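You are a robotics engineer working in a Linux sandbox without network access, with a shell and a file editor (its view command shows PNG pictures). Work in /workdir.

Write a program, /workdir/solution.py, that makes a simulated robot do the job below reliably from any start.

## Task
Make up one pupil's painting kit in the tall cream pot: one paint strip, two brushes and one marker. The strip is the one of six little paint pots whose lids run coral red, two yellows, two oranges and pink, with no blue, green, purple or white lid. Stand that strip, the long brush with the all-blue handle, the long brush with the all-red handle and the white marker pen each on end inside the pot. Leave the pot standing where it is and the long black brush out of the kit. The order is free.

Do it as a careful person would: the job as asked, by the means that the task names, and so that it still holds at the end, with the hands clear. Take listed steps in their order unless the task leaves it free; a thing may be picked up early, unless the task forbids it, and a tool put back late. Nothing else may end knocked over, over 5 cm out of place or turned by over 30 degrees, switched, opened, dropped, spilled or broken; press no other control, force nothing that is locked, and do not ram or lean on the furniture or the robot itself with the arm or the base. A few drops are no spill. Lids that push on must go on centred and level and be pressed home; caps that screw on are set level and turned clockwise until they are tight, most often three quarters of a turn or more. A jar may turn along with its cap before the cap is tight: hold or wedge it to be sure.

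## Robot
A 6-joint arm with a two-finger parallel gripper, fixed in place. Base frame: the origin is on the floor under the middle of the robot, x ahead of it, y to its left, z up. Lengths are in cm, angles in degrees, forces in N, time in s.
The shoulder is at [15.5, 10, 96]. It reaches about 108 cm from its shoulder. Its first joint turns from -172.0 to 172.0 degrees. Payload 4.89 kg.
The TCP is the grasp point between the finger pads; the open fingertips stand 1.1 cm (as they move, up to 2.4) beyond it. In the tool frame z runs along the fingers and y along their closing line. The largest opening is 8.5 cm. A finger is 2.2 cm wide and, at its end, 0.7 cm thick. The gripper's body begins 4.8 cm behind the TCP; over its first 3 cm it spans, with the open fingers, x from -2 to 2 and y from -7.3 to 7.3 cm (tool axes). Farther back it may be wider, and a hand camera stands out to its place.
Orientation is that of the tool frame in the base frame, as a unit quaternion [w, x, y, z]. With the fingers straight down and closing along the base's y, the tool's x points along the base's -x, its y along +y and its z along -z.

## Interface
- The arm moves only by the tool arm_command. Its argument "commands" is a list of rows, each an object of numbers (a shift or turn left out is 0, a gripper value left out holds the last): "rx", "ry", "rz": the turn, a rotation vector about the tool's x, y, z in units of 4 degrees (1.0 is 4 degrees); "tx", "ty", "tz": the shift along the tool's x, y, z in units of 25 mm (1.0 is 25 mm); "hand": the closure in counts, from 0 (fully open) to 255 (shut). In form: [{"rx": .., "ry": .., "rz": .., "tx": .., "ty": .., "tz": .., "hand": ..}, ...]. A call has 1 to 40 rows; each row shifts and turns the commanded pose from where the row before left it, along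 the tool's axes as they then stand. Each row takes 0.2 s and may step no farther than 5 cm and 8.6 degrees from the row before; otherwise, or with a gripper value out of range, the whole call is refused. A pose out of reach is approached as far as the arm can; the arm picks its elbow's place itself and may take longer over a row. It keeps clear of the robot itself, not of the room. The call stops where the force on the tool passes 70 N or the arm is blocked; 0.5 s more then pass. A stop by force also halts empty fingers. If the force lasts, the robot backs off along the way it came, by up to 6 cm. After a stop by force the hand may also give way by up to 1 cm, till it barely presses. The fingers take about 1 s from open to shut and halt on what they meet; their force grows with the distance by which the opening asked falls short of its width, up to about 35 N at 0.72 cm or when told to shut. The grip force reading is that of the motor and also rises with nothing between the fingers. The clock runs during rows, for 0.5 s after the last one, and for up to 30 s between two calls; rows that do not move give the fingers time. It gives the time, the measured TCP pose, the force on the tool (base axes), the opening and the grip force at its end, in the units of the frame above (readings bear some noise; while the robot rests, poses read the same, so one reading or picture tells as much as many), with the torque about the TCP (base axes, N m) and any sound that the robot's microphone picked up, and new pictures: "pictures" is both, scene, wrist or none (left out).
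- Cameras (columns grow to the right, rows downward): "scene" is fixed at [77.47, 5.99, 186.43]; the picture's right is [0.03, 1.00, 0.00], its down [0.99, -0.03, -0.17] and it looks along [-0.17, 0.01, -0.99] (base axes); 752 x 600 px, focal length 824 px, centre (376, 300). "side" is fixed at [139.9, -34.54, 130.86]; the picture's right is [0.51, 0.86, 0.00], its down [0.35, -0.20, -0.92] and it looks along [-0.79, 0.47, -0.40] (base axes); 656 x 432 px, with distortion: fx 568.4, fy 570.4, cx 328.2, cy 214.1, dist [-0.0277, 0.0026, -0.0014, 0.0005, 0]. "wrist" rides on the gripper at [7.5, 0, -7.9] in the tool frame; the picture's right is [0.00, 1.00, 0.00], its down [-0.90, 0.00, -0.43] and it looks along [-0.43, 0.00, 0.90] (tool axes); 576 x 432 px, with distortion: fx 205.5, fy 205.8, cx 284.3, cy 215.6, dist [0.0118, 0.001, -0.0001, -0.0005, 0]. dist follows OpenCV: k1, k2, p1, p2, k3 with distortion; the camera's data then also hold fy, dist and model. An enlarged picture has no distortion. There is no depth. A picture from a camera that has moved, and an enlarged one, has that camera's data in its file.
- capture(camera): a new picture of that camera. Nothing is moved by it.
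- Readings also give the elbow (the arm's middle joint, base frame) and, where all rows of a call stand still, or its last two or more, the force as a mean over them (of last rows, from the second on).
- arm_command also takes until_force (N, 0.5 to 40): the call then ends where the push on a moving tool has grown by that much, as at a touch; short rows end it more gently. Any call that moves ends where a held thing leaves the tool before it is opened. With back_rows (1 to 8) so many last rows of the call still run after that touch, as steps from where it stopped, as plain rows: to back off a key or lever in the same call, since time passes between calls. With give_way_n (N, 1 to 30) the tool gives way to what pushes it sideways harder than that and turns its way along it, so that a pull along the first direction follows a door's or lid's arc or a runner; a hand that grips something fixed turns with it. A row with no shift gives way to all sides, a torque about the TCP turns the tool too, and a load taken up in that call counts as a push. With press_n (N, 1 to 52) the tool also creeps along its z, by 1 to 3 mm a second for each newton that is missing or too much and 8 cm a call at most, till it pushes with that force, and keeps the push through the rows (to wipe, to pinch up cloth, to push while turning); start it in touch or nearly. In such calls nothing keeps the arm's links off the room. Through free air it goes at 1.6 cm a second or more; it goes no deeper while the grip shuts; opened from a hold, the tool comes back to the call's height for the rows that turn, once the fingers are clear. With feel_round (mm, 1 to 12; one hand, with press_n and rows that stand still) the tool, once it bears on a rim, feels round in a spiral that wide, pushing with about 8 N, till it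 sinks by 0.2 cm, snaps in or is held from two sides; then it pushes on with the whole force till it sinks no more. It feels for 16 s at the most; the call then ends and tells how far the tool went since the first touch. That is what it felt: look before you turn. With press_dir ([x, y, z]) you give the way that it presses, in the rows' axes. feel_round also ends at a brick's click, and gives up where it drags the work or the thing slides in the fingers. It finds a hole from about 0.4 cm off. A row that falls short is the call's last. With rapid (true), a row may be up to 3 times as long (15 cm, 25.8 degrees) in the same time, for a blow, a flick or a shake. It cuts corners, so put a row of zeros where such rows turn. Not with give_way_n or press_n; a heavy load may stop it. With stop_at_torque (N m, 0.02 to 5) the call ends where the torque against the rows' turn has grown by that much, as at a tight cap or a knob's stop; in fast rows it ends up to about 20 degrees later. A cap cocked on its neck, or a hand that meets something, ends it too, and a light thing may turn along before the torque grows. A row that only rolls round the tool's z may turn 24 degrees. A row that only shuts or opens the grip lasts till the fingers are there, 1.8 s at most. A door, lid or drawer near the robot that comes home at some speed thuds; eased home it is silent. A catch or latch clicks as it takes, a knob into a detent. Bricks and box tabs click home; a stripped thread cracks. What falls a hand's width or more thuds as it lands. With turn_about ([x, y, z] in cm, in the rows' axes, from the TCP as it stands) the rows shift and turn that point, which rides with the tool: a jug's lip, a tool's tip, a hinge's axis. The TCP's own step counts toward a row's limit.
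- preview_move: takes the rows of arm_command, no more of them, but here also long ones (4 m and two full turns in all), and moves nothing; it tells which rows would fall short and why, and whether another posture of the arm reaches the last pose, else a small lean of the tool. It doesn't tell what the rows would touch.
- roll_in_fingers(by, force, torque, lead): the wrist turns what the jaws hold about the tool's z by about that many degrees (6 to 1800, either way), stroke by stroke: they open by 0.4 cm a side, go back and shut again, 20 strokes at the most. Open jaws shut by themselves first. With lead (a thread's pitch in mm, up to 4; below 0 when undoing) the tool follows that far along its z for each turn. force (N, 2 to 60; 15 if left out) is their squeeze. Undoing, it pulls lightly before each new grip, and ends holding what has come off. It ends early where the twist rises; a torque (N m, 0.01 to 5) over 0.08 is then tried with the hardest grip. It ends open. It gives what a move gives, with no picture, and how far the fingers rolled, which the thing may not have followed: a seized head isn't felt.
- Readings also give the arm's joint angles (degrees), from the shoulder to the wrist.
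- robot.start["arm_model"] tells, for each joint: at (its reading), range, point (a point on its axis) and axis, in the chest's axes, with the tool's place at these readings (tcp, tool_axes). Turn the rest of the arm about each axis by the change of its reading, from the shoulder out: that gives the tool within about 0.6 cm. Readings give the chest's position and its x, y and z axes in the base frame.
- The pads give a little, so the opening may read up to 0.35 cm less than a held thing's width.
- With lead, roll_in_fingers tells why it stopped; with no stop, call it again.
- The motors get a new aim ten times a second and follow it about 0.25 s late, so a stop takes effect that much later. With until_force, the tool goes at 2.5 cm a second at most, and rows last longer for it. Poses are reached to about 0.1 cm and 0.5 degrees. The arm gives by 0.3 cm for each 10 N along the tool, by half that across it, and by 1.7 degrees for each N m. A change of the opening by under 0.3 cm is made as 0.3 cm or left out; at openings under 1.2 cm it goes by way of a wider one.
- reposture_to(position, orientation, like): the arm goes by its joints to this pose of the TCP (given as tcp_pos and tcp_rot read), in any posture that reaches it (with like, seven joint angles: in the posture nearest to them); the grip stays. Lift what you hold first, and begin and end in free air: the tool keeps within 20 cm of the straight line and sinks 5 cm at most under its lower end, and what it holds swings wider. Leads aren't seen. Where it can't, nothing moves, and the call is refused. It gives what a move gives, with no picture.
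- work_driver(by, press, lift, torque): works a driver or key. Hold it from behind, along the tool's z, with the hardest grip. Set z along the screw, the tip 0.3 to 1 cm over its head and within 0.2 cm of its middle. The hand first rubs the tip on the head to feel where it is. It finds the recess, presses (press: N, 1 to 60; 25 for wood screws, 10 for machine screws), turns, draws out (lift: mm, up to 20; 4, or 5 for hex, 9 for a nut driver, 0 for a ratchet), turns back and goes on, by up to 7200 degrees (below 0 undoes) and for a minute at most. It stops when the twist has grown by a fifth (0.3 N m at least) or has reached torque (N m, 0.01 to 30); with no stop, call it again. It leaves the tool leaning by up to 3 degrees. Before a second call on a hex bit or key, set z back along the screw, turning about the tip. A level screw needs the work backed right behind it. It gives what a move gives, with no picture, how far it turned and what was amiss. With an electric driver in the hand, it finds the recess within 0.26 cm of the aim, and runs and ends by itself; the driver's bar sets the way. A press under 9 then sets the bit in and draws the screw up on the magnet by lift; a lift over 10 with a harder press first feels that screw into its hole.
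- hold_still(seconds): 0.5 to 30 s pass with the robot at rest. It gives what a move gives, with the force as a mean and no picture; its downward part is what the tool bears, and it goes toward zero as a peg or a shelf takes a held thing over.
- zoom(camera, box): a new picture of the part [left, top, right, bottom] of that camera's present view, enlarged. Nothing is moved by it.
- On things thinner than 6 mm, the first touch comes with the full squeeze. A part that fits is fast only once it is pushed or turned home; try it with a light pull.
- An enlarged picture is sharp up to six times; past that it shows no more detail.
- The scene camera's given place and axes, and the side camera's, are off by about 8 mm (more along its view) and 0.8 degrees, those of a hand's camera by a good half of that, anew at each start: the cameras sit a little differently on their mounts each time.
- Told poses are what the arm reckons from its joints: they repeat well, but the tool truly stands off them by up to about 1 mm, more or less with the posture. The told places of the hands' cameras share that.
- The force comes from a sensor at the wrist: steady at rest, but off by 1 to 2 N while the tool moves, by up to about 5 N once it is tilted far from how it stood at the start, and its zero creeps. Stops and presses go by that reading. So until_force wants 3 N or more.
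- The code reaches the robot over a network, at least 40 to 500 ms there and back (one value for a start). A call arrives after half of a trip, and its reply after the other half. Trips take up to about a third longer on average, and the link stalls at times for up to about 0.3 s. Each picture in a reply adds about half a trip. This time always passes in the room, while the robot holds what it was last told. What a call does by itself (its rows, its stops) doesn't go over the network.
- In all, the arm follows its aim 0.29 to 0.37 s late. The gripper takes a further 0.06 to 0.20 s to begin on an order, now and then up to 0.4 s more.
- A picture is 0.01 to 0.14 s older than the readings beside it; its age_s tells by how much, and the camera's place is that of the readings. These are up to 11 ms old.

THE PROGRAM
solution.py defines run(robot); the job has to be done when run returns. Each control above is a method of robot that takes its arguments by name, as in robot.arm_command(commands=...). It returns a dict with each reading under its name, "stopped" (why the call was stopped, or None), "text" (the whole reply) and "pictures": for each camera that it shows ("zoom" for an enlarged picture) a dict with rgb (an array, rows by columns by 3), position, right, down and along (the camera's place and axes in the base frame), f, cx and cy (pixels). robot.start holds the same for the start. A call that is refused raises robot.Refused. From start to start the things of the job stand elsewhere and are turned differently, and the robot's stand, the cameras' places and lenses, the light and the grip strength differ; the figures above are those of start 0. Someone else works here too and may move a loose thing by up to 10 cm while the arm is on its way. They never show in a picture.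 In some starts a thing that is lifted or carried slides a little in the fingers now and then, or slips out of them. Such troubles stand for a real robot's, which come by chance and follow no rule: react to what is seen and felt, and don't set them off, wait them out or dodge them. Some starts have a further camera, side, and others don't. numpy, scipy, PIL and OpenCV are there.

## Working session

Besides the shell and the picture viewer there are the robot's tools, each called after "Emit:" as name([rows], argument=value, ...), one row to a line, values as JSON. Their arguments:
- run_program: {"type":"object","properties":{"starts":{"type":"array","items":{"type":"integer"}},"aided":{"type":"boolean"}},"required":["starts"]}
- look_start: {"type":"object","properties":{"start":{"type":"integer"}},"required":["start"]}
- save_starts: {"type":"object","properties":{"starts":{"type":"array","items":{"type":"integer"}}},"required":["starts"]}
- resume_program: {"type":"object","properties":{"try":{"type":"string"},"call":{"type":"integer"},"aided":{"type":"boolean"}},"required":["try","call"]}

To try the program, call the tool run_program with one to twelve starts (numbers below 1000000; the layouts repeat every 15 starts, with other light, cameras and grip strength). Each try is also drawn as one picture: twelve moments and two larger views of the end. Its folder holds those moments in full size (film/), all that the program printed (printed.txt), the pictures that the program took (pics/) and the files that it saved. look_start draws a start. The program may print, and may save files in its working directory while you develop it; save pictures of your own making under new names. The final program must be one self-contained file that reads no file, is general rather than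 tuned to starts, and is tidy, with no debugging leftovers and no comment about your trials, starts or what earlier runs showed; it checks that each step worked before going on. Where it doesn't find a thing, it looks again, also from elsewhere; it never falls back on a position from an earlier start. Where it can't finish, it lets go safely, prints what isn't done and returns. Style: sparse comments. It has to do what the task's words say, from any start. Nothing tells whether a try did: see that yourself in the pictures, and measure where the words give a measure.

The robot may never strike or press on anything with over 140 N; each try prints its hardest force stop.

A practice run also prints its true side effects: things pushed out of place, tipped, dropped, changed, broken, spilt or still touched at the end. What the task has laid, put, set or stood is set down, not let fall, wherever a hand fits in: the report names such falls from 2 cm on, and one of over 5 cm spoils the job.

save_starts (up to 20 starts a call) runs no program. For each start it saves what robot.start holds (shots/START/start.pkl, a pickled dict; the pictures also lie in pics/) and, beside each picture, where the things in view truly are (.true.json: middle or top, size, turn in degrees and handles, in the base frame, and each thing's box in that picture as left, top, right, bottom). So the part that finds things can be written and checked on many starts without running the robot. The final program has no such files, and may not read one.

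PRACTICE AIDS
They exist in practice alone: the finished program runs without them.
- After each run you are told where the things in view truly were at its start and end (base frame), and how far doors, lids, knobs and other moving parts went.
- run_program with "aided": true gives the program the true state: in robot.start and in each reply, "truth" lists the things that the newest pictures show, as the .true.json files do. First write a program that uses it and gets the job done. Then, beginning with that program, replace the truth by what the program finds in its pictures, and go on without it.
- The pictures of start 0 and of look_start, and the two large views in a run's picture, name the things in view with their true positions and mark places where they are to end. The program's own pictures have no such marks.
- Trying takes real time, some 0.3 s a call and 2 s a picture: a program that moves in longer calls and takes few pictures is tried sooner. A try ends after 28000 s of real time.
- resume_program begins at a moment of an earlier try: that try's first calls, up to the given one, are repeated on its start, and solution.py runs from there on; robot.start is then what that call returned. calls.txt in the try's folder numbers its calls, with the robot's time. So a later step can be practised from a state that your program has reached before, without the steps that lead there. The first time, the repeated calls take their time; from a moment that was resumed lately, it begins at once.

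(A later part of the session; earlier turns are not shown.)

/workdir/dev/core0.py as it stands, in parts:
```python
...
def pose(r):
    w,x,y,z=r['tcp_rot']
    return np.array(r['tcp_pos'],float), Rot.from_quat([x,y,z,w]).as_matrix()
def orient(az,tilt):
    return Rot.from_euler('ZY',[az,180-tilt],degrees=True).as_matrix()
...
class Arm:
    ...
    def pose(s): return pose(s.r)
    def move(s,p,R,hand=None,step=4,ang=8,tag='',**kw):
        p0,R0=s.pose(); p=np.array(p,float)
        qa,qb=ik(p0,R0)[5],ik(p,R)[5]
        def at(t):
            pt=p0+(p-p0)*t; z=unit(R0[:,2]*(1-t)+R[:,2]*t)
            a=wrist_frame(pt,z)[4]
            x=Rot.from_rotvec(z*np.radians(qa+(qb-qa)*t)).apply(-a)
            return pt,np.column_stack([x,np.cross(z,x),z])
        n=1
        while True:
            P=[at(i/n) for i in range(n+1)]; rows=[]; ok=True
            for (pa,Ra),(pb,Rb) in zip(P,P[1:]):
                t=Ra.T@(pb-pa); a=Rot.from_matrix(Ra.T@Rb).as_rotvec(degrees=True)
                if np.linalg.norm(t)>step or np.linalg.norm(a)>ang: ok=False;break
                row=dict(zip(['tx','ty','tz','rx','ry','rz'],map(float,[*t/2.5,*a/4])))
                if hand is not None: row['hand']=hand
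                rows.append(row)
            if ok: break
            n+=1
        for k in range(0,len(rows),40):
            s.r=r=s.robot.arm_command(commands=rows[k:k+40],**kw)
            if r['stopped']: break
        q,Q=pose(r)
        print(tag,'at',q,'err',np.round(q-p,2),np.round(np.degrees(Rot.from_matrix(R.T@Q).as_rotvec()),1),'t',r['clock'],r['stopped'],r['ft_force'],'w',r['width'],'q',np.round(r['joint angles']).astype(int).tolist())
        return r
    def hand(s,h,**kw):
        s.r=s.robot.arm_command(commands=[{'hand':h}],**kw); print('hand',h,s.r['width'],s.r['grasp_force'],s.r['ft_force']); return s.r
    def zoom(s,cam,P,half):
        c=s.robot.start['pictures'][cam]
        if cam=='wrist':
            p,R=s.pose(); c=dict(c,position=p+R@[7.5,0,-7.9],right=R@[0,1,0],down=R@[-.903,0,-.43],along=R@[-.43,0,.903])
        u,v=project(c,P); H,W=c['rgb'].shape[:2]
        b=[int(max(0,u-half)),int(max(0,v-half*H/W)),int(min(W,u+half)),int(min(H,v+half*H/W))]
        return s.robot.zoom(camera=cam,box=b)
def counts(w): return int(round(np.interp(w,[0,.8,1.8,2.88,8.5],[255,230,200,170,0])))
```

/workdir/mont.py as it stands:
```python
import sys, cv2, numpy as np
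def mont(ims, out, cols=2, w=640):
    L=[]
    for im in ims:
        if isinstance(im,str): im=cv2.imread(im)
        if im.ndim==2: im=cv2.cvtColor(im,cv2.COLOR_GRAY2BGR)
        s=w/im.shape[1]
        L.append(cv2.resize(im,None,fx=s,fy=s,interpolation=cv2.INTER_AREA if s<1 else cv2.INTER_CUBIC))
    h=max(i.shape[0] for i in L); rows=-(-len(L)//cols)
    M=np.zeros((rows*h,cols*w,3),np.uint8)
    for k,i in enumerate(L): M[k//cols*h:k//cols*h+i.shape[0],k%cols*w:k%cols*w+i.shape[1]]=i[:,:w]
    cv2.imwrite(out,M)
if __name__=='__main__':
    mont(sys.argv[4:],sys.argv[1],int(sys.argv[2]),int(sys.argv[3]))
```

Emit:
run_program(starts=[0], aided=true)

```text
start 0: the program ran to its end; ended at 136 s after 66 calls; force stops 0; side effects: none; picture: runs/003_start0/film.png
truly, at the start (base frame, cm): warm paint strip middle [64.1, -19.0, 75.8], turned -65.0 degrees; brush pot middle [66.7, 13.4, 80.0], turned 99.0 degrees; blue round brush middle [85.2, 31.5, 75.5], turned -130.0 degrees; red round brush middle [82.2, 34.2, 75.5], turned -130.0 degrees; white marker pen middle [74.0, -11.1, 75.7], turned -118.0 degrees; lemon paint lid middle [62.3, -15.2, 76.7], turned to -0.0 degrees (shut 0.0, open 150.0); yellow paint lid middle [63.5, -17.8, 76.7], turned to -0.0 degrees (shut 0.0, open 150.0); coral paint lid middle [61.1, -12.6, 76.7], turned to -0.0 degrees (shut 0.0, open 150.0); amber paint lid middle [64.7, -20.3, 76.7], turned to -0.0 degrees (shut 0.0, open 150.0); orange paint lid middle [65.9, -22.9, 76.7], turned to -0.0 degrees (shut 0.0, open 150.0); pink paint lid middle [67.1, -25.5, 76.7], turned to -0.0 degrees (shut 0.0, open 150.0)
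truly, at the end (base frame, cm): warm paint strip middle [68.1, 13.9, 83.1], turned -8.0 degrees; brush pot middle [66.7, 13.4, 80.0], turned 99.0 degrees; blue round brush middle [82.2, 31.5, 76.1], turned -74.0 degrees; red round brush middle [82.6, 33.9, 75.4], turned -136.0 degrees; white marker pen middle [67.9, 11.6, 82.6], turned 21.0 degrees; pink paint lid middle [70.6, 12.6, 89.6], turned to -0.0 degrees (shut 0.0, open 150.0); orange paint lid middle [69.4, 12.8, 87.0], turned to -0.0 degrees (shut 0.0, open 150.0)
truly, parts that move: lemon paint lid turns from 0 (shut) to 150 (open) degrees: -0 at the start, -0 to -0 on the way, -0 at the end; yellow paint lid turns from 0 (shut) to 150 (open) degrees: -0 at the start, -0 to -0 on the way, -0 at the end; coral paint lid turns from 0 (shut) to 150 (open) degrees: -0 at the start, -0 to -0 on the way, 0 at the end; amber paint lid turns from 0 (shut) to 150 (open) degrees: -0 at the start, -0 to -0 on the way, -0 at the end; orange paint lid turns from 0 (shut) to 150 (open) degrees: -0 at the start, -0 to -0 on the way, -0 at the end; pink paint lid turns from 0 (shut) to 150 (open) degrees: -0 at the start, -0 to -0 on the way, -0 at the end; ink pad lid turns from 0 (shut) to 175 (open) degrees: 175 at the start, 175 to 175 on the way, 175 at the end
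along as the tool got [0.8, 0.7, 1.6] w 2.2 q [6, 48, 0, 91, 162, 70, 140]
back at [78.32 29.6  77.83] err [0.01 0.01 0.  ] [ 0.1 -0.2 -0.3] t 107.8 None [1.1, 0.8, 0.8] w 2.2 q [6, 48, 0, 91, 161, 70, 140]
hand 255 0.0 24.9 [0.2, 0.6, 9.5]
lift at [78.37 29.67 82.87] err [ 0.    0.07 -9.41] [ 0.1 -0.2 -0.3] t 111.6 stopped in row 3: the held thing left the tool; the commanded pose is now the measured one [0.4, 0.7, 0.5] w 0.0 q [6, 43, 0, 91, 156, 70, 140]
     {'name': 'red round brush', 'centre': [82.6, 33.9, 75.4], 'yaw': -136.0, 'tilt': 60, 'foot_top_z': [74.6, 76.1]}
pre at [ 61.99  14.05 105.  ] err [-0.08 -0.02 -0.03] [ 0.1  0.  -0.1] t 116.7 None [1.4, 1.4, 0.5] w 0.0 q [-5, 5, 0, 134, 199, 77, -8]
     {'name': 'red round brush', 'centre': [82.6, 33.9, 75.4], 'yaw': -136.0, 'tilt': 60, 'foot_top_z': [74.6, 76.1]}
in at [62.21 14.14 91.37] err [ 0.15 -0.01  0.14] [0.1 0.  0. ] t 124.2 None [0.9, 1.5, 0.9] w 0.0 q [-5, 29, 0, 138, 226, 77, -8]
     {'name': 'red round brush', 'centre': [82.6, 33.9, 75.4], 'yaw': -136.0, 'tilt': 60, 'foot_top_z': [74.6, 76.1]}
 at [62.21 14.15 91.51] err [-0.    0.01 -0.01] [0.1 0.1 0. ] t 126.2 None [0.8, 1.6, 0.9] w 0.0 q [-5, 29, 0, 138, 226, 77, -8]
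hand 189 2.2 0.1 [1.0, 1.6, 1.1]
out at [55.4 12.9 95.5] err [ 0.01 -0.05 -0.03] [0.1 0.  0. ] t 129.9 None [1.2, 1.3, 0.9] w 2.2 q [-8, 16, 0, 149, 223, 74, -10]
     {'name': 'red round brush', 'centre': [82.6, 33.9, 75.4], 'yaw': -136.0, 'tilt': 60, 'foot_top_z': [74.6, 76.1]}
up at [ 55.35  12.92 107.47] err [-0.04 -0.03 -0.06] [-0.  -0.1  0.1] t 132.5 None [1.2, 1.2, 0.6] w 2.2 q [-8, -9, 0, 142, 192, 74, -10]
 at [ 50.08 -20.04 110.03] err [ 0.08 -0.04  0.03] [-0.2  0.1 -0.3] t 135.4 None [0.1, 0.4, -0.4] w 2.2 q [-40, -3, 0, 99, 96, 90, -41]
     {'name': 'warm paint strip', 'centre': [68.1, 13.9, 83.1], 'yaw': -8.0, 'tilt': 82, 'foot_top_z': [75.1, 91.0]}
     {'name': 'brush pot', 'centre': [66.7, 13.4, 80.0], 'yaw': 99.0, 'tilt': 0, 'foot_top_z': [75.0, 85.0]}
     {'name': 'blue round brush', 'centre': [82.2, 31.5, 76.1], 'yaw': -74.0, 'tilt': 146, 'foot_top_z': [74.6, 77.5]}
     {'name': 'red round brush', 'centre': [82.6, 33.9, 75.4], 'yaw': -136.0, 'tilt': 60, 'foot_top_z': [74.6, 76.1]}
     {'name': 'white marker pen', 'centre': [67.9, 11.6, 82.6], 'yaw': 21.0, 'tilt': 90, 'foot_top_z': [75.6, 89.6]}
     {'name': 'pink paint lid', 'centre': [70.6, 12.6, 89.6], 'now': -0.0}
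     {'name': 'orange paint lid', 'centre': [69.4, 12.8, 87.0], 'now': -0.0}
```

```bash
cd /workdir/runs/003_start0; cut -c1-230 printed.txt | sed 's/; the commanded pose is now the measured one//' | head -62; ls pics/*.png | xargs -n1 basename | tr '\n' ' '
```

```text
warm paint strip [-38.95543017  49.00020477  72.93430715  94.51775131  77.31827201
  22.93920174]
over at [ 67.12 -25.26  89.54] err [ 0.09  0.02 -0.05] [-0.1  0.  -0.1] t 2.9 None [0.1, -0.1, -0.1] w 4.16 q [-39, 42, 0, 67, 81, 77, 23]
near at [ 66.98 -25.27  78.61] err [-0.05  0.01  0.02] [ 0.1  0.1 -0.1] t 4.4 None [0.4, -0.7, 0.4] w 4.16 q [-39, 48, 0, 73, 93, 77, 23]
touch at [ 66.97 -25.31  77.43] err [-0.06 -0.03  0.44] [-0.1  0.  -0. ] t 6.7 stopped in row 7: the force on the tool changed by as much as was asked; the commanded pose now lies on the row's line, as far along as the tool got [-
back at [ 66.99 -25.26  77.66] err [ 0.02  0.05 -0.02] [ 0.  -0.  -0.1] t 7.8 None [-0.1, -0.9, 0.1] w 4.16 q [-39, 49, 0, 73, 94, 77, 23]
hand 255 2.52 34.5 [0.0, -0.8, 0.0]
lift at [ 67.04 -25.22  91.72] err [0.05 0.04 0.06] [ 0.1 -0.1  0.6] t 12.4 None [0.1, -0.3, -0.7] w 2.52 q [-39, 41, 0, 66, 79, 77, 24]
     {'name': 'warm paint strip', 'centre': [64.3, -18.9, 89.9], 'yaw': -65.0, 'tilt': 0, 'foot_top_z': [89.1, 90.7]}
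pre at [ 69.59  13.86 103.44] err [-0.2  -0.   -0.06] [-0.2 -0.3  0. ] t 16.9 None [0.8, 0.5, 0.7] w 2.52 q [-4, 12, 0, 119, 178, 80, -9]
     {'name': 'warm paint strip', 'centre': [70.0, 14.1, 96.3], 'yaw': 13.0, 'tilt': 78, 'foot_top_z': [88.2, 104.5]}
in at [67.14 13.35 90.64] err [ 0.19 -0.04  0.64] [ 0.2 -0.1 -0.4] t 24.4 stopped in row 28: the force on the tool changed by as much as was asked; the commanded pose now lies on the row's line, as far along as the tool got [1.0, 
     {'name': 'warm paint strip', 'centre': [67.5, 13.5, 83.5], 'yaw': 15.0, 'tilt': 78, 'foot_top_z': [75.4, 91.7]}
 at [67.22 13.34 90.75] err [ 0.05 -0.02 -0.04] [0.1 0.4 0.4] t 26.4 None [0.9, 0.6, 0.8] w 2.52 q [-4, 25, 0, 128, 199, 80, -9]
hand 130 4.2 0.2 [0.7, 0.6, 1.0]
out at [61.37 12.32 96.08] err [-0.02 -0.   -0.06] [-0.   0.  -0.2] t 30.1 None [0.8, 1.1, 0.2] w 4.2 q [-6, 11, 0, 136, 194, 78, -11]
     {'name': 'warm paint strip', 'centre': [68.4, 13.6, 83.4], 'yaw': 12.0, 'tilt': 71, 'foot_top_z': [75.4, 91.4]}
up at [ 61.36  12.33 108.2 ] err [-0.03  0.01  0.06] [-0.   0.1 -0.2] t 32.7 None [0.9, 1.0, 0.9] w 4.2 q [-6, -5, 0, 127, 169, 78, -11]
white marker pen [ -6.15255657  51.57677105  72.15628406 111.60721848 117.65127961
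 -65.15790468]
over at [77.02 -5.45 89.61] err [0.03 0.02 0.02] [-0.2 -0.4 -0. ] t 36.5 None [-0.2, -0.2, -1.8] w 3.0 q [-6, 44, 0, 68, 99, 117, -65]
near at [77.09 -5.46 78.6 ] err [0.1  0.01 0.01] [ 0.3 -0.   0.1] t 38.0 None [-0.9, -0.1, -1.3] w 3.0 q [-6, 51, 0, 72, 111, 118, -65]
touch at [77.03 -5.46 77.55] err [0.04 0.01 0.56] [0.1 0.1 0.1] t 40.2 stopped in row 7: the force on the tool changed by as much as was asked; the commanded pose now lies on the row's line, as far along as the tool got [-1.2, -0.
back at [77.05 -5.48 77.86] err [ 0.02 -0.02  0.06] [-0.1  0.2 -0.1] t 41.3 None [-0.7, -0.8, -2.0] w 3.0 q [-6, 52, 0, 72, 111, 118, -65]
hand 255 1.48 34.7 [-0.4, -0.6, -1.9]
lift at [76.98 -5.56 91.81] err [-0.04 -0.09  0.  ] [-0.  -0.3 -0.3] t 46.1 None [-0.8, -0.2, -2.2] w 1.48 q [-6, 42, 0, 66, 97, 117, -66]
     {'name': 'white marker pen', 'centre': [74.0, -11.2, 89.7], 'yaw': -118.0, 'tilt': 1, 'foot_top_z': [88.9, 90.5]}
pre at [ 64.55  11.01 102.07] err [ 0.    0.12 -0.01] [ 0.3 -0.1 -0.3] t 50.4 None [0.7, 0.7, 1.0] w 1.48 q [-9, 12, 0, 133, 204, 74, -10]
     {'name': 'white marker pen', 'centre': [66.7, 11.4, 95.7], 'yaw': -23.0, 'tilt': 90, 'foot_top_z': [88.7, 102.7]}
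in at [64.57 10.92 93.27] err [-0.05  0.02  4.99] [ 0.1 -0.1  0.1] t 56.1 stopped in row 20: the force on the tool changed by as much as was asked; the commanded pose now lies on the row's line, as far along as the tool got [0.9, 
     {'name': 'white marker pen', 'centre': [66.7, 11.3, 86.9], 'yaw': -43.0, 'tilt': 90, 'foot_top_z': [79.9, 93.9]}
 at [64.56 10.95 93.5 ] err [-0.01  0.03  0.08] [ 0.1 -0.1  0.1] t 58.1 None [0.9, 1.1, 1.1] w 1.48 q [-9, 26, 0, 136, 220, 74, -10]
hand 166 2.92 0.0 [0.6, 1.2, 1.1]
out at [57.78  9.76 97.51] err [0.05 0.06 0.04] [0.  0.2 0.2] t 61.8 None [1.1, 0.9, 1.0] w 2.92 q [-14, 12, 0, 146, 216, 70, -12]
     {'name': 'white marker pen', 'centre': [66.8, 11.0, 86.4], 'yaw': 66.0, 'tilt': 91, 'foot_top_z': [79.4, 93.4]}
up at [ 57.71   9.74 109.46] err [-0.02  0.04 -0.01] [ 0.2  0.2 -0.2] t 64.4 None [0.5, 0.8, 0.6] w 2.92 q [-14, -10, 0, 139, 187, 70, -13]
blue round brush [  3.42767402  49.57573902  87.50094281 158.72444979  68.70798633
 137.54427489]
over at [81.28 26.87 89.65] err [0.08 0.14 0.06] [ 0.2  0.1 -0.1] t 69.3 None [0.5, 0.4, 0.9] w 2.24 q [4, 39, 0, 85, 146, 68, 138]
near at [81.16 26.72 78.55] err [-0.04 -0.01 -0.04] [ 0.2  0.2 -0.2] t 70.8 None [0.5, 0.5, 1.1] w 2.24 q [3, 49, 0, 88, 158, 68, 137]
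touch at [81.19 26.71 77.59] err [-0.01 -0.02  0.6 ] [-0.3 -0.3  0.1] t 73.1 stopped in row 7: the force on the tool changed by as much as was asked; the commanded pose now lies on the row's line, as far along as the tool got [0.6
back at [81.22 26.73 77.78] err [ 0.03  0.02 -0.06] [-0.   0.1  0.3] t 74.3 None [0.6, 0.6, 0.9] w 2.24 q [3, 49, 0, 88, 159, 69, 138]
hand 255 0.88 34.6 [0.7, 1.0, 0.8]
lift at [81.2  26.74 91.82] err [-0.02  0.01  0.04] [-0.   0.1  0.3] t 79.0 None [0.8, 0.8, 0.5] w 0.88 q [3, 37, 0, 85, 144, 69, 138]
     {'name': 'blue round brush', 'centre': [85.2, 31.5, 89.5], 'yaw': -130.0, 'tilt': 2, 'foot_top_z': [88.8, 90.2]}
pre at [75.04 22.47 96.65] err [11.52  7.74 -8.81] [ 9.5 27.9 95. ] t 81.6 stopped in row 8: the held thing left the tool [1.0, 1.4, 1.0] w 0.0 q [2, 25, 0, 104, 164, 72, 87]
     {'name': 'blue round brush', 'centre': [81.9, 32.0, 76.2], 'yaw': -73.0, 'tilt': 127, 'foot_top_z': [74.8, 77.6]}
in at [63.52 14.81 91.72] err [-0.02  0.    0.06] [0.2 0.1 0.1] t 89.5 None [1.5, 1.1, 0.9] w 0.0 q [-3, 29, 0, 136, 224, 79, -7]
     {'name': 'blue round brush', 'centre': [82.0, 31.6, 76.1], 'yaw': -74.0, 'tilt': 146, 'foot_top_z': [74.6, 77.6]}
 at [63.55 14.79 91.79] err [ 0.03 -0.02 -0.08] [-0.1  0.1 -0.1] t 91.5 None [1.0, 1.1, 0.7] w 0.0 q [-4, 29, 0, 136, 224, 78, -7]
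hand 189 2.2 0.0 [1.2, 1.0, 0.7]
out at [56.76 13.58 95.78] err [ 0.02  0.   -0.04] [-0.3  0.1 -0.2] t 95.3 None [0.9, 1.4, 0.5] w 2.2 q [-7, 16, 0, 146, 222, 75, -9]
     {'name': 'blue round brush', 'centre': [82.0, 31.6, 76.1], 'yaw': -74.0, 'tilt': 146, 'foot_top_z': [74.6, 77.6]}
up at [ 56.68  13.55 107.88] err [-0.06 -0.03  0.06] [ 0.  -0.1  0.2] t 97.9 None [1.2, 0.8, 0.4] w 2.2 q [-7, -7, 0, 140, 192, 76, -8]
red round brush [  6.0491511   47.97161299  91.3957806  161.93784746  69.69481558
 140.14228908]
over at [78.39 29.46 89.63] err [ 0.06 -0.12  0.04] [-0.2 -0.1  0.3] t 103.0 None [0.6, 1.0, 1.1] w 2.2 q [6, 37, 0, 89, 149, 70, 140]
near at [78.42 29.59 78.55] err [ 0.09  0.01 -0.04] [-0.   0.4 -0.3] t 104.5 None [0.7, 0.7, 1.3] w 2.2 q [6, 47, 0, 91, 161, 69, 140]
touch at [78.31 29.59 77.58] err [-0.02  0.01  0.59] [0.1 0.1 0.3] t 106.7 stopped in row 7: the force on the tool changed by as much as was asked; the commanded pose now lies on the row's line, as far along as the tool got [0.8, 
back at [78.32 29.6  77.83] err [0.01 0.01 0.  ] [ 0.1 -0.2 -0.3] t 107.8 None [1.1, 0.8, 0.8] w 2.2 q [6, 48, 0, 91, 161, 70, 140]
hand 255 0.0 24.9 [0.2, 0.6, 9.5]
lift at [78.37 29.67 82.87] err [ 0.    0.07 -9.41] [ 0.1 -0.2 -0.3] t 111.6 stopped in row 3: the held thing left the tool [0.4, 0.7, 0.5] w 0.0 q [6, 43, 0, 91, 156, 70, 140]
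000_scene.png 000_side.png 000_wrist.png 006_wrist.png 007_zoom.png 008_wrist.png 010_scene.png 010_wrist.png 011_zoom.png 012_scene.png 012_wrist.png 013_zoom.png 016_scene.png 016_wrist.png 017_zoom.png 024_wrist.png 026_zoom.png 027_wrist.png 028_scene.png 028_wrist.png 029_zoom.png 030_scene.png 030_wrist.png 031_zoom.png 034_scene.png 034_wrist.png 035_zoom.png 042_wrist.png 044_zoom.png 045_wrist.png 046_scene.png 046_wrist.png 047_zoom.png 048_scene.png 048_wrist.png 049_zoom.png 052_scene.png 052_wrist.png 053_zoom.png 060_wrist.png 062_zoom.png 063_wrist.png 064_scene.png 064_wrist.png 065_zoom.png 066_scene.png 066_wrist.png 067_zoom.png 070_scene.png 070_wrist.png 071_zoom.png 074_zoom.png 
```

```bash
cd /workdir; P=runs/003_start0/pics; python3 mont.py v/a.png 3 520 $P/007_zoom.png $P/008_wrist.png $P/012_wrist.png $P/013_zoom.png $P/031_zoom.png $P/035_zoom.png $P/042_wrist.png $P/044_zoom.png $P/045_wrist.png $P/060_wrist.png $P/062_zoom.png $P/074_zoom.png
```

```text
(no output)
```

View /workdir/v/a.png

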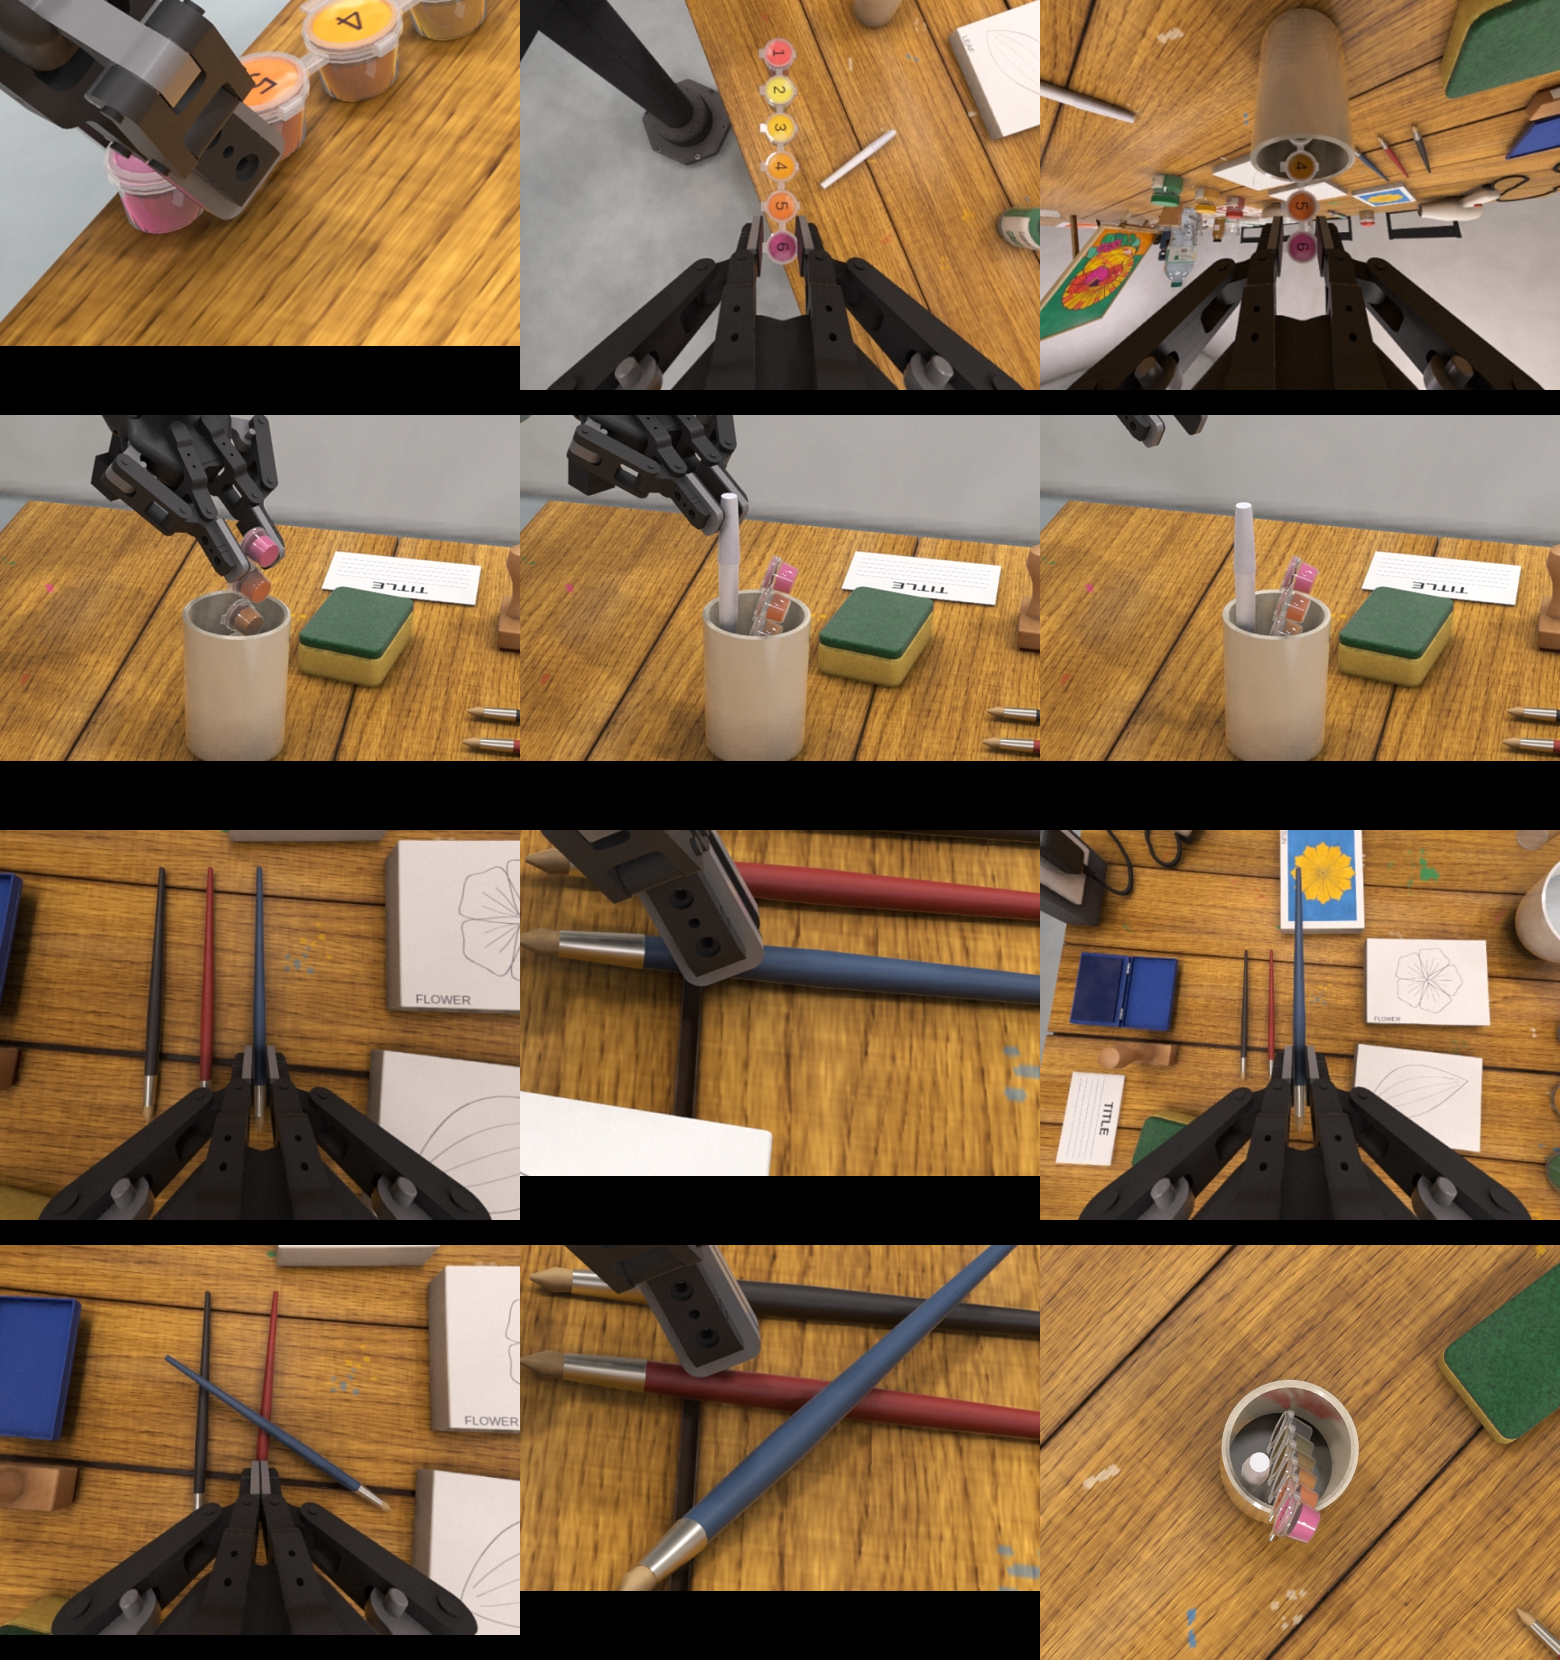

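```bash
cd /workdir; grep touch runs/003_start0/printed.txt | sed 's/stopped.*got//' ; sed -i "s/r\['stopped'\],r\['ft_force'\],'w'/(r['stopped'] or '')[:45],r['ft_force'],'w'/" dev/core0.py; cat dev/core0.py > solution.py; cat >> solution.py <<'EOF'
def run(robot):
    A=Arm(robot)
    T={t['name']:t for t in robot.start['truth']}
    def show(r,key):
        for t in r['truth']:
            if key in t['name']:
                T[t['name']]=t
                print('    ',{k:v for k,v in t.items() if k in('centre','yaw','tilt','foot_top_z','now')})
    def do(name,L,sign,back,tilt,clear,openw=2.2,zc=75.45):
        t=T[name]; yaw=t['yaw']+(180 if sign<0 else 0)
        u=np.array([np.cos(np.radians(yaw)),np.sin(np.radians(yaw)),0])
        c=np.array(t['centre']); g=c-u*(L/2-back); g[2]=zc
        R=orient(yaw+180,-tilt)
        corner=R@[-1.1,0,2.35]
        tip=R@[0,0,2.35]
        p=g-tip; p[2]=75-corner[2]
        print('=====',name,tilt,clear,back)
        A.move(p+[0,0,6],R,hand=counts(openw),tag='over')
        A.move(p+[0,0,.6],R,tag='near')
        r=A.move(p-[0,0,.6],R,step=.15,until_force=3,tag='touch')
        q,_=A.pose()
        A.move(q+[0,0,clear],R,tag='back')
        r=A.hand(255)
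        q,Q=A.pose()
        A.zoom('side',g,30)
        r=A.move(q+[0,0,10],R,tag='lift',step=2); 
        if r['width']<.3: return
        r=A.move([75,15,108],orient(10,80-tilt),tag='pre',step=4,pictures='wrist'); show(r,name)
        if r['width']<.3: return
        r=A.move(q+[0,0,12],R,tag='ret',step=4,pictures='wrist'); show(r,name)
        A.move(q+[0,0,.1],R,tag='down',step=2)
        A.hand(counts(openw))
        r=A.move(q+[0,0,8],R,tag='up',pictures='wrist'); show(r,name)
    do('blue round brush',21.1,-1,6.5,0,.08)
    do('red round brush',20.7,-1,6.5,15,.08)
    do('blue round brush',21.1,-1,6.5,30,.08)
    do('red round brush',20.7,-1,5.5,0,.2)
    do('blue round brush',21.1,-1,5.5,15,.2)
    do('red round brush',20.7,-1,6.5,30,.2)
EOF
```

```text
touch at [ 66.97 -25.31  77.43] err [-0.06 -0.03  0.44] [-0.1  0.  -0. ] t 6.7  [-0.1, -0.8, 0.2] w 4.16 q [-39, 49, 0, 73, 95, 77, 23]
touch at [77.03 -5.46 77.55] err [0.04 0.01 0.56] [0.1 0.1 0.1] t 40.2  [-1.2, -0.4, -0.6] w 3.0 q [-6, 52, 0, 72, 112, 118, -65]
touch at [81.19 26.71 77.59] err [-0.01 -0.02  0.6 ] [-0.3 -0.3  0.1] t 73.1  [0.6, 0.2, 1.3] w 2.24 q [4, 50, 0, 88, 159, 69, 138]
touch at [78.31 29.59 77.58] err [-0.02  0.01  0.59] [0.1 0.1 0.3] t 106.7  [0.8, 0.7, 1.6] w 2.2 q [6, 48, 0, 91, 162, 70, 140]
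```

Emit:
run_program(starts=[0], aided=true)

```text
start 0: the program ran to its end; ended at 160 s after 72 calls; force stops 0; side effects: none; picture: runs/004_start0/film.png
truly, at the start (base frame, cm): warm paint strip middle [64.1, -19.0, 75.8], turned -65.0 degrees; brush pot middle [66.7, 13.4, 80.0], turned 99.0 degrees; blue round brush middle [85.2, 31.5, 75.5], turned -130.0 degrees; red round brush middle [82.2, 34.2, 75.5], turned -130.0 degrees; white marker pen middle [74.0, -11.1, 75.7], turned -118.0 degrees; lemon paint lid middle [62.3, -15.2, 76.7], turned to -0.0 degrees (shut 0.0, open 150.0); yellow paint lid middle [63.5, -17.8, 76.7], turned to -0.0 degrees (shut 0.0, open 150.0); coral paint lid middle [61.1, -12.6, 76.7], turned to -0.0 degrees (shut 0.0, open 150.0); amber paint lid middle [64.7, -20.3, 76.7], turned to -0.0 degrees (shut 0.0, open 150.0); orange paint lid middle [65.9, -22.9, 76.7], turned to -0.0 degrees (shut 0.0, open 150.0); pink paint lid middle [67.1, -25.5, 76.7], turned to -0.0 degrees (shut 0.0, open 150.0)
truly, at the end (base frame, cm): warm paint strip middle [64.1, -19.0, 75.8], turned -65.0 degrees; brush pot middle [66.7, 13.4, 80.0], turned 99.0 degrees; blue round brush middle [85.7, 31.3, 75.4], turned -132.0 degrees; red round brush middle [81.9, 34.3, 75.4], turned -130.0 degrees; white marker pen middle [74.0, -11.1, 75.7], turned -118.0 degrees; black round brush middle [79.1, 37.0, 75.5], turned -130.0 degrees; rubber stamp middle [65.0, 41.0, 78.9], turned -45.0 degrees; sponge middle [60.8, 28.3, 76.6]; ink pad lid middle [70.3, 48.5, 75.9], turned to 175.0 degrees (shut 0.0, open 175.0); leaf canvas block middle [90.5, 11.3, 75.8], turned -47.0 degrees; flower canvas block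 middle [103.2, 22.6, 75.8], turned -42.0 degrees; ink pad middle [65.0, 53.8, 75.7], turned -135.0 degrees; index card middle [52.3, 39.6, 75.1], turned -135.0 degrees; sun canvas block middle [102.5, 46.0, 75.8], turned -130.0 degrees; craft dryer plug middle [74.9, 65.8, 82.5], turned 45.0 degrees; craft dryer middle [98.9, 65.6, 78.7], turned -65.0 degrees
truly, parts that move: lemon paint lid turns from 0 (shut) to 150 (open) degrees: -0 at the start, -0 to -0 on the way, -0 at the end; yellow paint lid turns from 0 (shut) to 150 (open) degrees: -0 at the start, -0 to -0 on the way, -0 at the end; coral paint lid turns from 0 (shut) to 150 (open) degrees: -0 at the start, -0 to -0 on the way, -0 at the end; amber paint lid turns from 0 (shut) to 150 (open) degrees: -0 at the start, -0 to -0 on the way, -0 at the end; orange paint lid turns from 0 (shut) to 150 (open) degrees: -0 at the start, -0 to -0 on the way, -0 at the end; pink paint lid turns from 0 (shut) to 150 (open) degrees: -0 at the start, -0 to -0 on the way, -0 at the end; ink pad lid turns from 0 (shut) to 175 (open) degrees: 175 at the start, 175 to 175 on the way, 175 at the end
 0.  -0. ] t 119.2  [0.2, 0.6, 0.1] w 0.88 q [7, 44, 0, 73, 128, 80, 141]
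pre at [ 75.12  15.05 108.1 ] err [0.12 0.05 0.1 ] [ 0.3  0.3 -0.1] t 124.2  [1.2, 1.5, 0.0] w 0.88 q [-2, 19, 0, 114, 197, 79, -6]
     {'centre': [76.5, 15.2, 102.2], 'yaw': 17.0, 'tilt': 86, 'foot_top_z': [91.7, 112.7]}
ret at [81.99 27.15 89.79] err [-0.01  0.09  0.  ] [-0.1  0.2 -0.1] t 129.3  [0.6, 0.9, 0.5] w 0.88 q [7, 42, 0, 73, 127, 80, 141]
     {'centre': [85.7, 31.4, 87.4], 'yaw': -132.0, 'tilt': 60, 'foot_top_z': [86.7, 88.1]}
down at [82.   27.1  77.91] err [0.   0.04 0.02] [-0.1  0.3 -0.2] t 131.7  [1.1, 0.3, 0.5] w 0.88 q [7, 51, 0, 77, 139, 80, 141]
hand 189 2.24 0.0 [0.5, 0.7, 0.4]
up at [81.96 27.   85.75] err [-0.04 -0.06 -0.04] [-0.2  0.2 -0.3] t 134.5  [0.5, 0.5, 0.0] w 2.24 q [7, 45, 0, 75, 131, 80, 141]
     {'centre': [85.7, 31.3, 75.4], 'yaw': -132.0, 'tilt': 60, 'foot_top_z': [74.6, 76.1]}
===== red round brush 30 0.2 6.5
over at [78.83 30.47 83.68] err [0.06 0.02 0.09] [-0.1 -0.2  0.3] t 136.0  [1.1, 1.0, 1.2] w 2.24 q [7, 43, 0, 89, 155, 70, 141]
near at [78.81 30.54 78.19] err [0.04 0.09 0.  ] [ 0.1  0.3 -0.1] t 137.4  [0.9, 0.5, 1.1] w 2.24 q [7, 48, 0, 90, 161, 70, 141]
touch at [78.71 30.43 77.57] err [-0.06 -0.02  0.58] [ 0.1  0.3 -0.1] t 139.6 stopped in row 7: the force on the tool chang [0.5, 1.1, 1.2] w 2.24 q [7, 49, 0, 90, 162, 70, 141]
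back at [78.7  30.46 77.79] err [-0.01  0.03  0.02] [-0.1 -0.4  0.3] t 140.7  [0.3, 0.9, 0.4] w 2.24 q [7, 48, 0, 90, 161, 70, 141]
hand 255 0.72 34.3 [0.8, 1.1, 2.9]
lift at [78.69 30.44 87.82] err [-0.04  0.   -0.11] [ 0.3 -0.1 -0. ] t 144.9  [0.8, 0.9, 0.4] w 0.68 q [7, 39, 0, 89, 150, 70, 141]
pre at [ 74.92  14.97 107.99] err [-0.08 -0.03 -0.01] [ 0.1 -0.4  0.2] t 149.8  [0.9, 1.2, 1.0] w 0.68 q [-2, 15, 0, 108, 173, 81, -8]
     {'centre': [76.5, 15.3, 102.7], 'yaw': 5.0, 'tilt': 83, 'foot_top_z': [92.4, 113.0]}
ret at [78.67 30.42 89.85] err [-0.06 -0.02 -0.08] [ 0.  -0.1 -0.2] t 155.0  [0.9, 0.1, 0.8] w 0.68 q [7, 37, 0, 88, 148, 70, 141]
     {'centre': [81.9, 34.3, 87.4], 'yaw': -131.0, 'tilt': 45, 'foot_top_z': [86.6, 88.2]}
down at [78.7  30.41 78.05] err [-0.03 -0.03  0.02] [-0.1 -0.1 -0.2] t 157.3  [0.8, 0.8, 1.0] w 0.68 q [7, 48, 0, 90, 161, 70, 140]
hand 189 2.2 0.0 [0.8, 1.0, 1.1]
up at [78.65 30.4  85.9 ] err [-0.08 -0.04 -0.03] [0.2 0.2 0.3] t 160.1  [0.8, 0.8, 0.6] w 2.2 q [7, 41, 0, 90, 153, 70, 141]
     {'centre': [81.9, 34.3, 75.4], 'yaw': -130.0, 'tilt': 60, 'foot_top_z': [74.6, 76.1]}
```

```bash
cd /workdir/runs/004_start0; grep -v -E '^(over|near|down|up)' printed.txt | sed -E 's/err .* t / t /; s/ q \[.*//; s/stopped in row/STOP/; s/: the force on the tool chang//' | cut -c1-130
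```

```text
===== blue round brush 0 0.08 6.5
touch at [82.55 28.31 77.35]  t 8.3 STOP 6 [0.0, -0.2, 0.9] w 2.24
back at [82.57 28.36 77.5 ]  t 9.5  [-0.3, 0.0, 0.3] w 2.24
hand 255 0.96 35.4 [-0.3, 0.2, 0.3]
lift at [82.54 28.34 87.43]  t 14.1  [0.4, -0.1, -0.3] w 0.96
pre at [ 75.13  14.98 107.99]  t 19.4  [1.4, 1.2, 0.5] w 0.96
     {'centre': [76.4, 15.2, 103.7], 'yaw': 12.0, 'tilt': 81, 'foot_top_z': [93.2, 114.2]}
ret at [82.44 28.47 89.56]  t 25.1  [-0.3, -0.5, 0.2] w 0.96
     {'centre': [85.1, 31.7, 87.6], 'yaw': -129.0, 'tilt': 1, 'foot_top_z': [86.9, 88.2]}
hand 189 2.2 0.0 [-0.5, 0.2, 0.4]
     {'centre': [85.2, 31.5, 75.5], 'yaw': -130.0, 'tilt': 1, 'foot_top_z': [74.8, 76.1]}
===== red round brush 15 0.08 6.5
touch at [79.35 30.76 77.57]  t 35.4 STOP 7 [0.1, 0.1, 1.3] w 2.2
back at [79.38 30.77 77.66]  t 36.5  [0.3, 0.1, 0.3] w 2.2
hand 255 0.96 35.0 [0.0, 1.1, 1.6]
lift at [79.4  30.79 87.63]  t 40.6  [0.3, 0.5, 0.2] w 0.92
pre at [ 75.06  14.93 107.93]  t 45.7  [1.0, 1.3, 1.0] w 0.92
     {'centre': [76.6, 15.2, 103.2], 'yaw': 14.0, 'tilt': 81, 'foot_top_z': [92.9, 113.5]}
ret at [79.25 30.76 89.65]  t 50.9  [0.0, 0.5, 0.4] w 0.92
     {'centre': [82.1, 34.2, 87.3], 'yaw': -129.0, 'tilt': 11, 'foot_top_z': [86.5, 88.1]}
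hand 189 2.2 0.0 [0.4, 0.3, 0.7]
     {'centre': [82.1, 34.3, 75.5], 'yaw': -129.0, 'tilt': 15, 'foot_top_z': [74.7, 76.3]}
===== blue round brush 30 0.08 6.5
touch at [81.84 27.49 77.58]  t 61.4 STOP 7 [0.3, 0.1, 1.7] w 2.2
back at [81.85 27.49 77.68]  t 62.5  [0.6, 0.2, 1.1] w 2.2
hand 255 0.92 34.7 [0.5, 0.2, 1.1]
lift at [81.85 27.41 87.61]  t 66.7  [0.9, 0.6, 0.3] w 0.92
pre at [ 74.98  14.96 107.97]  t 71.6  [0.9, 1.2, 0.7] w 0.92
     {'centre': [76.3, 15.2, 102.5], 'yaw': 8.0, 'tilt': 81, 'foot_top_z': [92.0, 113.0]}
ret at [81.89 27.5  89.71]  t 76.9  [0.7, 0.3, 0.9] w 0.88
     {'centre': [85.3, 31.6, 87.2], 'yaw': -130.0, 'tilt': 7, 'foot_top_z': [86.6, 87.8]}
hand 189 2.2 0.0 [0.7, 0.6, 1.4]
     {'centre': [85.8, 31.2, 75.4], 'yaw': -133.0, 'tilt': 60, 'foot_top_z': [74.6, 76.1]}
===== red round brush 0 0.2 5.5
touch at [79.06 30.47 77.34]  t 88.0 STOP 6 [-0.2, 0.7, 0.4] w 2.2
back at [79.05 30.45 77.58]  t 89.1  [0.1, 0.6, -0.5] w 2.2
hand 255 0.84 34.7 [0.2, 0.9, -0.2]
lift at [79.02 30.46 87.55]  t 93.1  [0.0, 0.3, -0.9] w 0.84
pre at [ 74.98  15.09 107.96]  t 98.3  [1.1, 0.9, -0.1] w 0.84
     {'centre': [76.2, 15.4, 102.8], 'yaw': 5.0, 'tilt': 83, 'foot_top_z': [92.5, 113.2]}
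ret at [78.96 30.46 89.6 ]  t 103.6  [0.4, 0.5, -0.3] w 0.84
     {'centre': [82.1, 34.2, 87.6], 'yaw': -130.0, 'tilt': 28, 'foot_top_z': [86.7, 88.4]}
hand 189 2.2 0.1 [0.1, 0.9, -0.1]
     {'centre': [82.0, 34.3, 75.4], 'yaw': -130.0, 'tilt': 60, 'foot_top_z': [74.6, 76.1]}
===== blue round brush 15 0.2 5.5
touch at [81.98 27.04 77.56]  t 113.9 STOP 7 [0.1, 0.4, 1.0] w 2.2
back at [81.99 27.07 77.79]  t 115.0  [0.3, 0.8, 0.2] w 2.2
hand 255 0.88 35.0 [0.1, 0.7, 0.5]
lift at [81.97 27.01 87.71]  t 119.2  [0.2, 0.6, 0.1] w 0.88
pre at [ 75.12  15.05 108.1 ]  t 124.2  [1.2, 1.5, 0.0] w 0.88
     {'centre': [76.5, 15.2, 102.2], 'yaw': 17.0, 'tilt': 86, 'foot_top_z': [91.7, 112.7]}
ret at [81.99 27.15 89.79]  t 129.3  [0.6, 0.9, 0.5] w 0.88
     {'centre': [85.7, 31.4, 87.4], 'yaw': -132.0, 'tilt': 60, 'foot_top_z': [86.7, 88.1]}
hand 189 2.24 0.0 [0.5, 0.7, 0.4]
     {'centre': [85.7, 31.3, 75.4], 'yaw': -132.0, 'tilt': 60, 'foot_top_z': [74.6, 76.1]}
===== red round brush 30 0.2 6.5
touch at [78.71 30.43 77.57]  t 139.6 STOP 7 [0.5, 1.1, 1.2] w 2.24
back at [78.7  30.46 77.79]  t 140.7  [0.3, 0.9, 0.4] w 2.24
hand 255 0.72 34.3 [0.8, 1.1, 2.9]
lift at [78.69 30.44 87.82]  t 144.9  [0.8, 0.9, 0.4] w 0.68
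pre at [ 74.92  14.97 107.99]  t 149.8  [0.9, 1.2, 1.0] w 0.68
     {'centre': [76.5, 15.3, 102.7], 'yaw': 5.0, 'tilt': 83, 'foot_top_z': [92.4, 113.0]}
ret at [78.67 30.42 89.85]  t 155.0  [0.9, 0.1, 0.8] w 0.68
     {'centre': [81.9, 34.3, 87.4], 'yaw': -131.0, 'tilt': 45, 'foot_top_z': [86.6, 88.2]}
hand 189 2.2 0.0 [0.8, 1.0, 1.1]
     {'centre': [81.9, 34.3, 75.4], 'yaw': -130.0, 'tilt': 60, 'foot_top_z': [74.6, 76.1]}
```

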